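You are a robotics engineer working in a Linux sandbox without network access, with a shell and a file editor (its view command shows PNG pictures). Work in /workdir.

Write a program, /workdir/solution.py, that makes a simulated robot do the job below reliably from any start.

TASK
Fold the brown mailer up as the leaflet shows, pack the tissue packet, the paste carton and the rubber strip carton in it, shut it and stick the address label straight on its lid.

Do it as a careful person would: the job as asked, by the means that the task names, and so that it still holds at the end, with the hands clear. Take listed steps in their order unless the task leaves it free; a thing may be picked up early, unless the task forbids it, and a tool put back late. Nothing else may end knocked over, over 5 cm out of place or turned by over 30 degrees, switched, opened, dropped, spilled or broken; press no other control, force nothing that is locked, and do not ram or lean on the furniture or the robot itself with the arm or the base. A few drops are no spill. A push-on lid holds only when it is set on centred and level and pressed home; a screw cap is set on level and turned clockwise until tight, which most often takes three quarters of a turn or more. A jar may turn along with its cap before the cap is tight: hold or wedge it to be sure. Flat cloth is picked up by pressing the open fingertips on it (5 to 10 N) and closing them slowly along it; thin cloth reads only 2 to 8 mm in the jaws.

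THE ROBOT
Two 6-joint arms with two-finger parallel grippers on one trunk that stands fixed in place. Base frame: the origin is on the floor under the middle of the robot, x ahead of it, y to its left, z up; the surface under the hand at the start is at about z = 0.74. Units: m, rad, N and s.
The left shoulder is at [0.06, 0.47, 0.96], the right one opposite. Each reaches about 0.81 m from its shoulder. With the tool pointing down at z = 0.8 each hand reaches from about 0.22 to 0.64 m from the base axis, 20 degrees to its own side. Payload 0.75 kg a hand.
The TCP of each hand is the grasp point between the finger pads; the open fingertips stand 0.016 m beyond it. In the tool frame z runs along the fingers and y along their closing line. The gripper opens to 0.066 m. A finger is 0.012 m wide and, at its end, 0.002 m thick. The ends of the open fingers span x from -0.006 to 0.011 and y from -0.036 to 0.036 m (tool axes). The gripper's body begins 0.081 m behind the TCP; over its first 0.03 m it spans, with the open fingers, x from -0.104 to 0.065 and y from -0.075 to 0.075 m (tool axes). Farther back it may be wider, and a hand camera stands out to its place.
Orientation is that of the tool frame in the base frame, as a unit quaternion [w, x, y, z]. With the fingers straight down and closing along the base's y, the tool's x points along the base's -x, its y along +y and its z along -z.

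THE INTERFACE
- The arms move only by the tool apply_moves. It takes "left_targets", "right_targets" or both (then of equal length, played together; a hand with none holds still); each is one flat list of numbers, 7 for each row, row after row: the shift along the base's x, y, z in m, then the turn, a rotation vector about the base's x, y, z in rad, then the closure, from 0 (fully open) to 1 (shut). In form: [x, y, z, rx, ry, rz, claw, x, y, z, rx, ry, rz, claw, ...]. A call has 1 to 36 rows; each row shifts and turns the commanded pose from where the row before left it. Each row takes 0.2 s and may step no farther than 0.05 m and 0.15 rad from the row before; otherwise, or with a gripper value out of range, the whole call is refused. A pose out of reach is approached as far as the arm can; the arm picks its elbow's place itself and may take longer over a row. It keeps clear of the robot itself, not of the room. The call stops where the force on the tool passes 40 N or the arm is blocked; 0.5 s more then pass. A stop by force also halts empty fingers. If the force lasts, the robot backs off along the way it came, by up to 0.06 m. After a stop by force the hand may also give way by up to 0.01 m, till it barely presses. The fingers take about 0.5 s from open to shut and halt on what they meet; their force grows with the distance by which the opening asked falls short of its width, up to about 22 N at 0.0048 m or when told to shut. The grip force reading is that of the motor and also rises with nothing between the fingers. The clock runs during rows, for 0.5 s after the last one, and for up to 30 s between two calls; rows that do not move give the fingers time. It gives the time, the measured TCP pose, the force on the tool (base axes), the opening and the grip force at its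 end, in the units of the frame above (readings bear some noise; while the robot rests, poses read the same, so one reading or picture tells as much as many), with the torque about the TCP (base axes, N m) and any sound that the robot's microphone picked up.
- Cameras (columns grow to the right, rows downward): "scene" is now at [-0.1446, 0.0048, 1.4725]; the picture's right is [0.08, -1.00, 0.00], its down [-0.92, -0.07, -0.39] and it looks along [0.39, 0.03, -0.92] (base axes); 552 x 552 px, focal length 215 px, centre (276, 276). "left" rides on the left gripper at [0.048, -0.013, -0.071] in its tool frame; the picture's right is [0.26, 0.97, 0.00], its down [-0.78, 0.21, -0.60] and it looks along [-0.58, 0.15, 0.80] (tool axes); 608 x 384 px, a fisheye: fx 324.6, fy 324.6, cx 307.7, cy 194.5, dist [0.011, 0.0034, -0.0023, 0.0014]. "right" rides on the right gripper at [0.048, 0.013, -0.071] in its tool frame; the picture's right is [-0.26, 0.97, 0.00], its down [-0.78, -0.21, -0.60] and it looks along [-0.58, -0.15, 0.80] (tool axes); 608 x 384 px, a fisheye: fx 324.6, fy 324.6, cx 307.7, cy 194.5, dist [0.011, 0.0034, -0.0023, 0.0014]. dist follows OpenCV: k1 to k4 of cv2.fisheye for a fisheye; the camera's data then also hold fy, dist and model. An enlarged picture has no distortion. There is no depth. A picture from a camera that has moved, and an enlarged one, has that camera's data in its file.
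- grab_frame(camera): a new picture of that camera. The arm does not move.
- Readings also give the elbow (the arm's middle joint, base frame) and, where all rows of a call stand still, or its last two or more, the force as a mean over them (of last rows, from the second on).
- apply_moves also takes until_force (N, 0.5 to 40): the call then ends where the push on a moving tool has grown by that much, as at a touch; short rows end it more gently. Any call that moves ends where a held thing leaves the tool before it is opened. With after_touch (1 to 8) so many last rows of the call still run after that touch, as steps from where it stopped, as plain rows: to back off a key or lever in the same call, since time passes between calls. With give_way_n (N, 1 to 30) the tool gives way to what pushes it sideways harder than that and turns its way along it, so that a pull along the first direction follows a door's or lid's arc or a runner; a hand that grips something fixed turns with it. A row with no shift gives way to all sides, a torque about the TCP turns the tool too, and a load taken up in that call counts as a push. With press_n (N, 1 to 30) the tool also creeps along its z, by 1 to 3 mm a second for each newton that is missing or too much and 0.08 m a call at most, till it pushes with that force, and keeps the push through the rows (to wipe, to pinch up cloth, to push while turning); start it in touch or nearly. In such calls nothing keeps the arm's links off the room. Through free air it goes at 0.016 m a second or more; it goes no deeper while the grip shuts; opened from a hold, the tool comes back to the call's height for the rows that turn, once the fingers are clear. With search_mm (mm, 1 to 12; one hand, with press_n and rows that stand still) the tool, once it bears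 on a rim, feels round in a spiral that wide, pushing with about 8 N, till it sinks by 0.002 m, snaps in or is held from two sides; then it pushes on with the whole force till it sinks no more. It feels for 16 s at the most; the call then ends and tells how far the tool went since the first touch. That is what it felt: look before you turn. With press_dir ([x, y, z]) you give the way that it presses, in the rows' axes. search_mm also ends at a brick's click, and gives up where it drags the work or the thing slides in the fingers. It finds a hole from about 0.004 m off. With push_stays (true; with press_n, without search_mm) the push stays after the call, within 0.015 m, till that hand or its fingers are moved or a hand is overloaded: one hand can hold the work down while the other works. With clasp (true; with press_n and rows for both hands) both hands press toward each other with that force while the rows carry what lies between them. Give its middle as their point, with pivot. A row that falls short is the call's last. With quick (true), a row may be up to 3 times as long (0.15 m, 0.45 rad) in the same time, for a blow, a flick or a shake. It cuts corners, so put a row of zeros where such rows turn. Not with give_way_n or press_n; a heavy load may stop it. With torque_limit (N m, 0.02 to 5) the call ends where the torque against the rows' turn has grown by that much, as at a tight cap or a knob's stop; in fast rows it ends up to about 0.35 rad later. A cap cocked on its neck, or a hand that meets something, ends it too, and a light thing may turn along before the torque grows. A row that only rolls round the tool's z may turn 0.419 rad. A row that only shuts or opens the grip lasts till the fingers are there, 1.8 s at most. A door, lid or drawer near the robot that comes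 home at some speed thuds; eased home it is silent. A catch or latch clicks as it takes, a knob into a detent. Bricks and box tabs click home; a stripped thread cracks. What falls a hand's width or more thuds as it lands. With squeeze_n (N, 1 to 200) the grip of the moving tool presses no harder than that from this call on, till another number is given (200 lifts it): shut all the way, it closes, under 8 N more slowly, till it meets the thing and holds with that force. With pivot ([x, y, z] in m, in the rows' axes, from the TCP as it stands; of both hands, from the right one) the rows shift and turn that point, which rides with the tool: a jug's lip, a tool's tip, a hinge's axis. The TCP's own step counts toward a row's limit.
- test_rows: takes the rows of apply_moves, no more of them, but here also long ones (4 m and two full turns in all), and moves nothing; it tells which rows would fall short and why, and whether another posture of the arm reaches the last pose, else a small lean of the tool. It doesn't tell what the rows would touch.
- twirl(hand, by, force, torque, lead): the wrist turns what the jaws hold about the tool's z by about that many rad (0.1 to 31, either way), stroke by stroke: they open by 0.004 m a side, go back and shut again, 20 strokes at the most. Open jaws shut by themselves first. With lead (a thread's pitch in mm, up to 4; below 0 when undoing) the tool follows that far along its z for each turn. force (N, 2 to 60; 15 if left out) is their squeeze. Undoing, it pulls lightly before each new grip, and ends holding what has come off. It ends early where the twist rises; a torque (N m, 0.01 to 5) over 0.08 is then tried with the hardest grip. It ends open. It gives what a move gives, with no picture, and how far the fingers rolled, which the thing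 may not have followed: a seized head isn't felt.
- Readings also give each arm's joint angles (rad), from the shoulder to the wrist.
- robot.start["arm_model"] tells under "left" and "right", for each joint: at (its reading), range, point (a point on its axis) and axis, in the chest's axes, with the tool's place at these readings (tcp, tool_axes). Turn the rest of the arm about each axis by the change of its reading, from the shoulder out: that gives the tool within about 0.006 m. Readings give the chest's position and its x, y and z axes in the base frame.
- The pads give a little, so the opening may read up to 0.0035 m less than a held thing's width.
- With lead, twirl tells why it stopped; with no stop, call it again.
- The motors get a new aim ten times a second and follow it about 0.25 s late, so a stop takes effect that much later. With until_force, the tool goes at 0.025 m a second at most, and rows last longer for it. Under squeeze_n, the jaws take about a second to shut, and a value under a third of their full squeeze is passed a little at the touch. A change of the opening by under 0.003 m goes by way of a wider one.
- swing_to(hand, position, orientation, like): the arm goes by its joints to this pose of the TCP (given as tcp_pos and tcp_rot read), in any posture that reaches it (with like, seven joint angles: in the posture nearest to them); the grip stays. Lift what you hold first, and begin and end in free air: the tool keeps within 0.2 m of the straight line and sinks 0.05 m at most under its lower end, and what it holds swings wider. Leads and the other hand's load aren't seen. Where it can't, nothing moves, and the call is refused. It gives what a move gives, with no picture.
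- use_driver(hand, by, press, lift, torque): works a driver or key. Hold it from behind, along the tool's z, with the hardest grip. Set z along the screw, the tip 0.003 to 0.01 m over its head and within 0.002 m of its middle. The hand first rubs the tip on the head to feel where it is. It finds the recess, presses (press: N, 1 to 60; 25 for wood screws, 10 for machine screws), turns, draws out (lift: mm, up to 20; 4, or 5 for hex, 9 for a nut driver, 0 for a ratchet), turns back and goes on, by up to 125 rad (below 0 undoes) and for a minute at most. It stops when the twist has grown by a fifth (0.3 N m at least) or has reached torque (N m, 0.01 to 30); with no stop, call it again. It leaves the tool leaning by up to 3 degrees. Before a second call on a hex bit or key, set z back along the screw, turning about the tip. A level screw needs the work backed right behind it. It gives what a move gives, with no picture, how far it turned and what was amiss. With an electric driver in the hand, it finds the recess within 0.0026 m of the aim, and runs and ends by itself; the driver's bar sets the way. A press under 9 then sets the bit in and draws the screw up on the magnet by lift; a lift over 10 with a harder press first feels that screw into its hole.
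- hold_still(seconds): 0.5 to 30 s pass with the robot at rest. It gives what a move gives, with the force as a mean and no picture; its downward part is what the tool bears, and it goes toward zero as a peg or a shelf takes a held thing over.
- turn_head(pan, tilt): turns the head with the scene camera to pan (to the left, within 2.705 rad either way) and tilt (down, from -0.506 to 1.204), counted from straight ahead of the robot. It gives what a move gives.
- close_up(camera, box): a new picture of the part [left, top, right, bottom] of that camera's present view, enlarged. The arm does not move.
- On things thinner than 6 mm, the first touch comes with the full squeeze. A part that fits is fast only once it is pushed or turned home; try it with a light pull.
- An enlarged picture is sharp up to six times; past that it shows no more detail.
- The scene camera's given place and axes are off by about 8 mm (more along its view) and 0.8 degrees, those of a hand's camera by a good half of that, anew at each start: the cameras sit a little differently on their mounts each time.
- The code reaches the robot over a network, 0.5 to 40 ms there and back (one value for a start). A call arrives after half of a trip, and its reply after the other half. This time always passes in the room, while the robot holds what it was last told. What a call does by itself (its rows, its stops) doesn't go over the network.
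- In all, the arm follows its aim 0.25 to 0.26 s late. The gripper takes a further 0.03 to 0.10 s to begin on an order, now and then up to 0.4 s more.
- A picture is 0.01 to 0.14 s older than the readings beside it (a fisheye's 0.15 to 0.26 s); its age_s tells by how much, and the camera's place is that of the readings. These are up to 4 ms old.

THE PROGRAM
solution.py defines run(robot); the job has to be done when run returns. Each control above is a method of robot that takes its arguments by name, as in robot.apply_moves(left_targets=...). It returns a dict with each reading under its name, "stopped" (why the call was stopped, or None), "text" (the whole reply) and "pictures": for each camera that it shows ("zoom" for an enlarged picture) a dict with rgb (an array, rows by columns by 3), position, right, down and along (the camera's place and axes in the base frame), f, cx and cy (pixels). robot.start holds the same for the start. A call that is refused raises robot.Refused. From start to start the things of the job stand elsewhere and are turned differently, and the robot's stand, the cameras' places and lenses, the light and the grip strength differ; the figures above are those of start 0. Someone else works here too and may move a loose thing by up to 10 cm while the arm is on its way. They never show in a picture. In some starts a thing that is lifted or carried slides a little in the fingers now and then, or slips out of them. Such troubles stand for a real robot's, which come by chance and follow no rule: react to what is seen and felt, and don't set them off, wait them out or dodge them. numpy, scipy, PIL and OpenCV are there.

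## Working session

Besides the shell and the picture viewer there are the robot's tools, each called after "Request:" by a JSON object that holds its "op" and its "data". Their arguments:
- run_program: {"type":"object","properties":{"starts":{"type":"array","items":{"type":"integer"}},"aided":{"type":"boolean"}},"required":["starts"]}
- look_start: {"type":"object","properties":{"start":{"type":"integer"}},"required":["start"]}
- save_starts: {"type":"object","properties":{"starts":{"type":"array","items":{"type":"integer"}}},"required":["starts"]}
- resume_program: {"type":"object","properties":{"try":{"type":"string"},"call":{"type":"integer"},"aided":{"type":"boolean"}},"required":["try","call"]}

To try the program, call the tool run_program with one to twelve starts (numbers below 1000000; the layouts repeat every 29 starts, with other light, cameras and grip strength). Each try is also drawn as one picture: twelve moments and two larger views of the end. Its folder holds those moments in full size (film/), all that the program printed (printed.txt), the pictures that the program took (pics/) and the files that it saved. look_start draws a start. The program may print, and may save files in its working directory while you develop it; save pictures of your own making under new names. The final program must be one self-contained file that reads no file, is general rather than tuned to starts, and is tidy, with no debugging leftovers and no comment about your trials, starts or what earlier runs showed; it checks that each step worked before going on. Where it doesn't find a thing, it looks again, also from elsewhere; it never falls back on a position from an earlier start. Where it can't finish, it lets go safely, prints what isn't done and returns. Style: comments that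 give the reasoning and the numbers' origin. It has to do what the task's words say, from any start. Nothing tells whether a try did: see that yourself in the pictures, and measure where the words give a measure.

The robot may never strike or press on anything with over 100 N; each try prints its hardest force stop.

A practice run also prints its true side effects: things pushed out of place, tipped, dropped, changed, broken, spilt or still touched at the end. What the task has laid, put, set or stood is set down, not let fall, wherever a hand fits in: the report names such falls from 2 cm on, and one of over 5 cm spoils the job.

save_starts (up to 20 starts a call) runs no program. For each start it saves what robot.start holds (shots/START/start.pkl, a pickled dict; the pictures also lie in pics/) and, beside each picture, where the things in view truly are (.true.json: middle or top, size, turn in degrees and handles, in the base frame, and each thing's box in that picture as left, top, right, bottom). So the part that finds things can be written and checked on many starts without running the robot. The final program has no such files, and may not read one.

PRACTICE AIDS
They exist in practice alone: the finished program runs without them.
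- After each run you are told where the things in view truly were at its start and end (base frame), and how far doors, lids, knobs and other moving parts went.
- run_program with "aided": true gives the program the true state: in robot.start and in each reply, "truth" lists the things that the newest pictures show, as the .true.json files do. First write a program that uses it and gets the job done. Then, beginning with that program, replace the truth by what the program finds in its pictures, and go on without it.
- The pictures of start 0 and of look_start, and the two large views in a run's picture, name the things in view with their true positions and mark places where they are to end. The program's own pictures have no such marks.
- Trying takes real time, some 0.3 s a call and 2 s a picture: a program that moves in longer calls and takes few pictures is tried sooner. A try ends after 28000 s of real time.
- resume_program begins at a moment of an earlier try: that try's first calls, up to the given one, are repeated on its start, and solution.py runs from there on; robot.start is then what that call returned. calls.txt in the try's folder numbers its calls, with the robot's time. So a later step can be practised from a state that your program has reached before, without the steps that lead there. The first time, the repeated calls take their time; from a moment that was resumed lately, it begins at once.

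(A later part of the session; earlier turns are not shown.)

```bash
cd /workdir && ls && wc -l src/*.py dev/*.py
```

```text
__pycache__
build.sh
dev
last.sh
mont.py
my
pics
runs
shots
solution.py
src
start0
   375 src/a_motion.py
   183 src/b_vision.py
    42 src/c_mailer.py
   153 src/d_space.py
   162 src/e_calib.py
   191 src/f_fold.py
   156 src/g_sides.py
    42 src/h_pack.py
    97 src/i_lid.py
    15 dev/chk.py
    60 dev/dry.py
     7 dev/e1.py
    18 dev/e2.py
    16 dev/e3.py
    26 dev/e4.py
    20 dev/e5.py
     9 dev/e6.py
    88 dev/e7.py
    67 dev/geo.py
   126 dev/harness.py
    33 dev/kin0.py
     5 dev/off.py
    61 dev/vis0.py
  1952 total
```

```bash
cd /workdir && cat src/a_motion.py
```

```text
import numpy as np
import cv2
from scipy.ndimage import map_coordinates
from scipy.optimize import least_squares
from scipy.spatial.transform import Rotation

MM = 1e-3
rad = np.radians
EX, EY, EZ = np.eye(3)


class Failed(Exception):
    """A step that could not be done; the text says which."""


class Blocked(Failed):
    """A hand met something; the step may be tried again after a new look."""


def Rx(a):
    c, s = np.cos(a), np.sin(a)
    return np.array([[1, 0, 0], [0, c, -s], [0, s, c]])


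def Ry(a):
    c, s = np.cos(a), np.sin(a)
    return np.array([[c, 0, s], [0, 1, 0], [-s, 0, c]])


def Rz(a):
    c, s = np.cos(a), np.sin(a)
    return np.array([[c, -s, 0], [s, c, 0], [0, 0, 1]])


def rotvec(R):
    return Rotation.from_matrix(R).as_rotvec()


def turn(v):
    return cv2.Rodrigues(np.asarray(v, float))[0]


def unit(v):
    v = np.asarray(v, float)
    return v / np.linalg.norm(v)


def wrap(a):
    return (a + np.pi) % (2 * np.pi) - np.pi


def aim(z, y):
    """Tool axes with the fingers along z, closing along y as nearly as can be."""
    z = unit(z)
    y = unit(np.asarray(y, float) - z * np.dot(y, z))
    return np.column_stack([np.cross(y, z), y, z])


def point(z, top):
    """Tool axes with the fingers along z and the bulky camera bracket (-x) toward `top`."""
    return aim(z, np.cross(top, z))


# ---------------------------------------------------------------- the arms

DOWN = np.diag([-1.0, 1.0, -1.0])
# Link lengths, from robot.start["arm_model"].
UPPER, UPPER_LEAN, FORE, HAND = np.hypot(0.06, 0.3), np.arctan2(0.06, 0.3), 0.2997, 0.1997
WRIST_TO_TOOL = np.array([[0, 0, 1.0], [0, 1, 0], [-1, 0, 0]])
JOINT_LOW = np.array([-3.0, -1.75, 0.30, -2.9, -1.76, -2.9])
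JOINT_HIGH = np.array([3.0, 1.16, 3.0, 2.9, 2.12, 2.9])
OPENING = 0.066
# Middle of the shut fingers' end, in tool axes. All hand paths are paths of this point.
TIP = np.array([3.5, 0, 16]) * MM
# From slow sweeps: how far each joint's aim leads it per N m of torque read, the middle of the
# torque readings between which it sticks, and the lead that its friction takes (rad). At the
# shoulder that is 20 mm of dead way in height each time it reverses.
GIVE = np.array([7.5, 8.0, 3.9, 20, 12, 20]) * 1e-3
MID_TORQUE = np.array([0, 0.75, 0.15, 0, 0, 0])
WIND_UP = np.array([3.0, 20, 6.5, 2, 4.2, 1.5]) * 1e-3
ROW_TIME = 0.2
# Corners of the gripper's rail, camera bracket and wrist (tool axes). By test_rows they must stay
# ahead of x = 0.177 wherever they are lower than the top of the robot's own platform.
BULK = np.array([[x, y * s, z] for s in (1, -1) for x, y, z in (
    (-20, 75, -74), (17, 75, -74), (-20, 75, -97), (17, 75, -97), (-36, 60, -96), (29, 60, -96), (-105, 21, -96),
    (-115, 21, -118), (-73, 21, -137), (-22, 33, -135), (22, 33, -135), (-22, 33, -180), (22, 33, -180))]) * MM
PLATFORM_X, PLATFORM_Z = 0.177, 0.9


def leaning(side, out, toward=0, roll=0):
    """Tool axes with the hand leaning `out` to that side and `toward` the robot, rolled first (degrees)."""
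    return Rx(rad(-out * side)) @ Ry(rad(-toward)) @ Rz(rad(roll * side)) @ DOWN


def side_on(side, ahead, pitch):
    """Tool axes from that side, bracket up: pointing inward, `ahead` of that and `pitch` down (degrees)."""
    a, p = rad(ahead), rad(pitch)
    return point([np.cos(p) * np.sin(a), -side * np.cos(p) * np.cos(a), -np.sin(p)], EZ)


def corner_drop(axes):
    """How far (mm) the lowest corner of a 10 by 2 mm fingertip lies under its middle."""
    return abs(axes[2, 0]) * 5 + abs(axes[2, 1]) * 2


def finger(axes, gap, toward):
    """From the point between the fingertips to the inner edge of the one that lies more `toward`."""
    return axes[:, 1] * gap / 2 * np.sign(axes[:, 1] @ toward)


def shoulder(side):
    return np.array([0.06, 0.47 * side, 0.96])


def forward(side, q):
    """TCP, tool axes, and the axis and a point of each joint."""
    S = shoulder(side)
    R1 = Rz(q[0])
    E = S + R1 @ Ry(q[1]) @ [0.06, 0, 0.3]
    R3 = R1 @ Ry(q[1] + q[2] - np.pi / 2)
    W = E + R3[:, 0] * FORE
    R4 = R3 @ Rx(q[3])
    R5 = R4 @ Ry(q[4])
    R6 = R5 @ Rx(q[5])
    axes = np.array([EZ, R1[:, 1], R1[:, 1], R3[:, 0], R4[:, 1], R5[:, 0]])
    return W + R6[:, 0] * HAND, R6 @ WRIST_TO_TOOL, axes, np.array([S, S, E, W, W, W])


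def inverse(side, tcp, R, near=None):
    """Joint angles for a TCP pose, on the wrist's branch nearest to `near`; None out of reach."""
    w = tcp - R[:, 2] * HAND - shoulder(side)
    d = np.linalg.norm(w)
    if not 0.05 < d < UPPER + FORE:
        return None
    q1 = np.arctan2(w[1], w[0])
    q2 = (np.arctan2(np.hypot(w[0], w[1]), w[2]) - UPPER_LEAN
          - np.arccos((UPPER**2 + d * d - FORE**2) / (2 * UPPER * d)))
    q3 = np.pi + UPPER_LEAN - np.arccos((UPPER**2 + FORE**2 - d * d) / (2 * UPPER * FORE))
    M = (Rz(q1) @ Ry(q2 + q3 - np.pi / 2)).T @ R @ WRIST_TO_TOOL.T
    q4, q5, q6 = np.arctan2(M[1, 0], -M[2, 0]), np.arccos(np.clip(M[0, 0], -1, 1)), np.arctan2(M[0, 1], M[0, 2])
    q = np.array([q1, q2, q3, q4, q5, q6])
    if near is None:
        return q
    flipped = np.array([q1, q2, q3, q4 + np.pi, -q5, q6 + np.pi])
    return min((near + wrap(q - near), near + wrap(flipped - near)), key=lambda v: abs(v - near).sum())


def sag(side, q):
    """Lead that the arm's own weight takes at each joint (masses and rates fitted to readings)."""
    _, R, axes, at = forward(side, q)
    masses = ((0.8, 0.3 * at[1] + 0.7 * at[2], 2), (0.73, 0.45 * at[2] + 0.55 * at[3], 4),
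              (0.75, at[3] + R @ [-0.019, 0, 0.095], 6))
    load = sum(m * 9.81 * np.cross(axes, p - at)[:, 2] * (np.arange(6) < n) for m, p, n in masses)
    return load * np.array([0, 3.6, 2.5, 10, 5, 0]) * 1e-3


class Arm:
    """One arm: its readings, their calibration, and the pose it was last sent to."""

    def __init__(self, name, reply):
        self.name, self.side = name, 1 if name == "left" else -1
        self.offset = np.zeros(6)      # true joint angles less the read ones
        self.sense = np.zeros(6)       # way each joint last turned, -1 to 1
        self.mount = None              # the camera's true place and axes in the tool frame
        self.read(reply)
        self.gap = min(self.width, OPENING)
        # Per joint: a constant part of its aim's lead and its wind-up, learnt from each free move.
        self.lead = np.column_stack([np.zeros(6), WIND_UP])
        self.doubt = np.array([np.diag([0.003, 0.2 * w]) ** 2 for w in WIND_UP])
        self.learnt_at = self.q.copy()
        self.find_aim()
        self.let_be()

    def read(self, reply):
        get = lambda key: np.array(reply[f"{self.name}_{key}"], float)
        q = get("joint angles")[[0, 1, 3, 4, 5, 6]] * ([-1, 1, 1, -1, 1, -1] if self.side > 0 else 1)
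        # The TCP is read finer than the joints, so it refines the three large joints.
        tcp, _, axes, points = forward(self.side, q)
        q[:3] += np.linalg.lstsq(np.cross(axes[:3], tcp - points[:3]).T, get("tcp_pos") - tcp, rcond=0.1)[0]
        self.q, self.width = q, float(get("width"))
        force = get("mean force" if f"{self.name}_mean force" in reply else "wrist_force")
        # The force reading stands for the large joints' torques, the moment for the wrist's.
        self.torque = np.r_[np.cross(axes[:3], points[3] - points[:3]) @ force, axes[3:] @ get("moment")]
        self.force = force

    def pose(self):
        """Where the fingertip truly is, and the tool's axes."""
        tcp, R = forward(self.side, self.q + self.offset)[:2]
        return tcp + R @ TIP, R

    def let_be(self):
        """Take the present pose as the goal, which ends any push."""
        self.goal, self.goal_axes = self.pose()
        self.goal_q, self.loaded_q, self.push = self.q.copy(), self.q.copy(), np.zeros(3)

    def joints(self, tip, R, near=None):
        """Readings that put the fingertip at this pose; None if the arm can't take them."""
        q = inverse(self.side, tip - R @ TIP, R, None if near is None else near + self.offset)
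        if q is None:
            return None
        q = q - self.offset
        return q if np.all(q > JOINT_LOW) and np.all(q < JOINT_HIGH) else None

    def ease(self, tip, R):
        """How well the arm takes this pose (rad to spare): under 0 it can't, from 0.35 on it works well.

        A straight wrist is to be shunned like a joint's limit: there the rolls swing wildly. So is
        a straight elbow, with which the joints' friction reads as a force large enough to stop the robot.
        """
        q = self.joints(tip, R)
        bulk = tip + (BULK - TIP) @ R.T
        room = np.maximum(bulk[:, 0] - PLATFORM_X, bulk[:, 2] - PLATFORM_Z).min()
        return -1 if q is None else min(q[4], q[2] - 0.3, (q - JOINT_LOW).min() + 0.25, (JOINT_HIGH - q).min() + 0.25, room * 60)

    def choose(self, choices, poses):
        """The first of the choices whose poses(choice) the arm takes well, or else the best."""
        rated = [(min(0.35, *(self.ease(*pose) for pose in poses(choice))), -k) for k, choice in enumerate(choices)]
        return choices[-max(rated)[1]]

    def error(self):
        """From the fingertip to its goal; against a thing this is the push, about 1 N a mm."""
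        return self.goal - self.pose()[0]

    def yields(self, q):
        """How far each joint gives way for each newton at the fingertip."""
        tcp, R, axes, points = forward(self.side, q)
        return GIVE[:, None] * np.cross(axes, tcp + R @ TIP - points)

    def felt(self):
        """The fingertip's push, from how far the joints trail their goals; good to about 2 N."""
        trust = np.array([1, 0.5, 1, 1, 1, 0.3])
        return np.linalg.lstsq(self.yields(self.q) * trust[:, None], (self.loaded_q - self.q) * trust, rcond=None)[0]

    def find_aim(self):
        """The pose that the motors aim at, from the torques: at the start, and after a stop."""
        self.aim = forward(self.side, self.q + sag(self.side, self.q) + self.lead[:, 0]
                           - (self.torque - MID_TORQUE) * GIVE)[:2]
        self.doubt[:, 0, 0] += 0.002**2

    def learn(self):
        """Kalman step on the leads, from how far a free move ended off its goal."""
        travel = abs(self.q - self.learnt_at).sum()
        self.learnt_at = self.q.copy()
        for j in range(6):
            P = self.doubt[j] + np.diag([0.001 + 0.003 * min(travel, 1), 0.02 * WIND_UP[j]]) ** 2
            h = np.array([1, self.sense[j]])
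            gain = P @ h / (h @ P @ h + 0.0007**2)
            self.lead[j] += gain * np.clip(self.goal_q[j] - self.q[j], -0.02, 0.02)
            self.lead[j, 1] = np.clip(self.lead[j, 1], 0.3 * WIND_UP[j], 2 * WIND_UP[j])
            self.doubt[j] = P - np.outer(gain, h @ P)

    def rows(self, path):
        """Rows for apply_moves that take the true fingertip along (tip, axes, gap, push) steps.

        Each joint is aimed past its goal by the lead that weight, friction and the push take.
        """
        tcp, R = self.aim
        rows = []
        for tip, axes, gap, push in path:
            q = self.joints(tip, axes, self.goal_q)
            if q is None:
                raise Failed(f"the {self.name} hand can't reach {np.round(tip, 3)}")
            loaded = q + self.yields(q) @ push
            self.sense = np.clip(self.sense + (loaded - self.loaded_q) / 0.001, -1, 1)
            tcp2, R2 = forward(self.side, loaded + sag(self.side, q) + self.lead[:, 0] + self.sense * self.lead[:, 1])[:2]
            # A row's limits are 0.05 m and 0.15 rad; what is over goes into the next row.
            shift, spin = tcp2 - tcp, rotvec(R2 @ R.T)
            shift = np.round(shift * min(1, 0.049 / max(np.linalg.norm(shift), 1e-9)), 4)
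            spin = np.round(spin * min(1, 0.148 / max(np.linalg.norm(spin), 1e-9)), 3)
            tcp, R = tcp + shift, turn(spin) @ R
            rows += [*shift, *spin, float(np.clip(1 - gap / OPENING, 0, 1))]
            self.goal, self.goal_axes, self.goal_q, self.gap = np.array(tip), axes, q, gap
            self.loaded_q, self.push = loaded, push
        self.aim = tcp, R
        return [float(v) for v in rows]


class Path(list):
    """Steps of one row each, built on from an arm's goal."""

    def __init__(self, arm):
        super().__init__()
        self.arm, self.end = arm, (arm.goal, arm.goal_axes, arm.gap, arm.push)

    def to(self, tip=None, axes=None, gap=None, push=None, speed=0.12, steps=None):
        p0, R0, g0, f0 = self.end
        f1 = f0 if push is None else np.zeros(3) + push
        p1 = p0 if tip is None else np.asarray(tip, float)
        spin = np.zeros(3) if axes is None else rotvec(axes @ R0.T)
        g1 = g0 if gap is None else gap
        n = steps or int(max(1, np.ceil(np.linalg.norm(p1 - p0) / (speed * ROW_TIME)),
                             np.ceil(np.linalg.norm(spin) / min(0.11, speed)), np.ceil(abs(g1 - g0) / 0.02),
                             np.ceil(np.linalg.norm(f1 - f0) / 3)))
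        for k in np.arange(1, n + 1) / n:
            self.append((p0 + (p1 - p0) * k, turn(spin * k) @ R0, g0 + (g1 - g0) * k, f0 + (f1 - f0) * k))
        self.end = self[-1]
        return self

    def by(self, shift, **how):
        return self.to(self.end[0] + shift, **how)

    def wait(self, steps):
        self.extend([self.end] * steps)
        return self


class Rig:
    """The robot's calls, with both arms kept up to date."""

    def __init__(self, robot):
        self.robot = robot
        self.left, self.right = Arm("left", robot.start), Arm("right", robot.start)
        self.arms = (self.left, self.right)
        self.stopped, self.clicks = None, 0

    def take(self, reply):
        for arm in self.arms:
            arm.read(reply)
        self.stopped, self.text = reply["stopped"], reply["text"]
        self.clicks += "click" in self.text

    def play(self, *paths, free=False, **options):
        """Run paths side by side; `free` if they end in free air. False if the robot stopped."""
        n = max(len(p) for p in paths)
        for path in paths:
            path.wait(n - len(path))
        # 33 rows and three still ones, which let the arm come to rest and give a mean force.
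        for k in range(0, n, 33):
            targets = {}
            for path in paths:
                rows = path.arm.rows(path[k:k + 33])
                targets[path.arm.name + "_targets"] = rows + [0, 0, 0, 0, 0, 0, rows[-1]] * 3
            self.take(self.robot.apply_moves(**targets, **options))
            if self.stopped:
                for path in paths:
                    path.arm.find_aim()
                    path.arm.let_be()
                return False
            for path in paths:
                if f"{path.arm.name} hand out of reach" in self.text:
                    path.arm.find_aim()
        for path in paths if free else ():
            path.arm.learn()
        return True

    def settle(self, *arms, within=1.0 * MM):
        """In free air, take out what is left between the fingertips and their goals.

        False if a hand stays well off: then it has met something, and what it learnt is void.
        """
        learnt = [arm.lead.copy() for arm in arms]
        for _ in range(3):
            off = [arm for arm in arms if np.linalg.norm(arm.error()) > within]
            if not off:
                break
            for arm in off:
                # A joint within an encoder's step (1.5 mrad) of its goal is left as it is.
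                miss = arm.goal_q - arm.q
                arm.sense = np.where(abs(miss) > 0.0008, np.sign(miss), 0.7 * arm.sense)
            self.play(*[Path(arm).wait(1) for arm in off], free=True)
        if all(np.linalg.norm(arm.error()) < within + 4 * MM for arm in arms):
            return True
        for arm, lead in zip(arms, learnt):
            arm.lead = lead
        return False

    def go(self, *paths, **how):
        """Run paths that end in free air, and settle there."""
        if not (self.play(*paths, free=True) and self.settle(*[p.arm for p in paths], **how)):
            raise Blocked("a hand met something on its way")

    def picture(self, camera, box=None):
        if box is None:
            return View(self.robot.grab_frame(camera=camera)["pictures"][camera])
        return View(self.robot.close_up(camera=camera, box=[int(v) for v in box])["pictures"]["zoom"])
```

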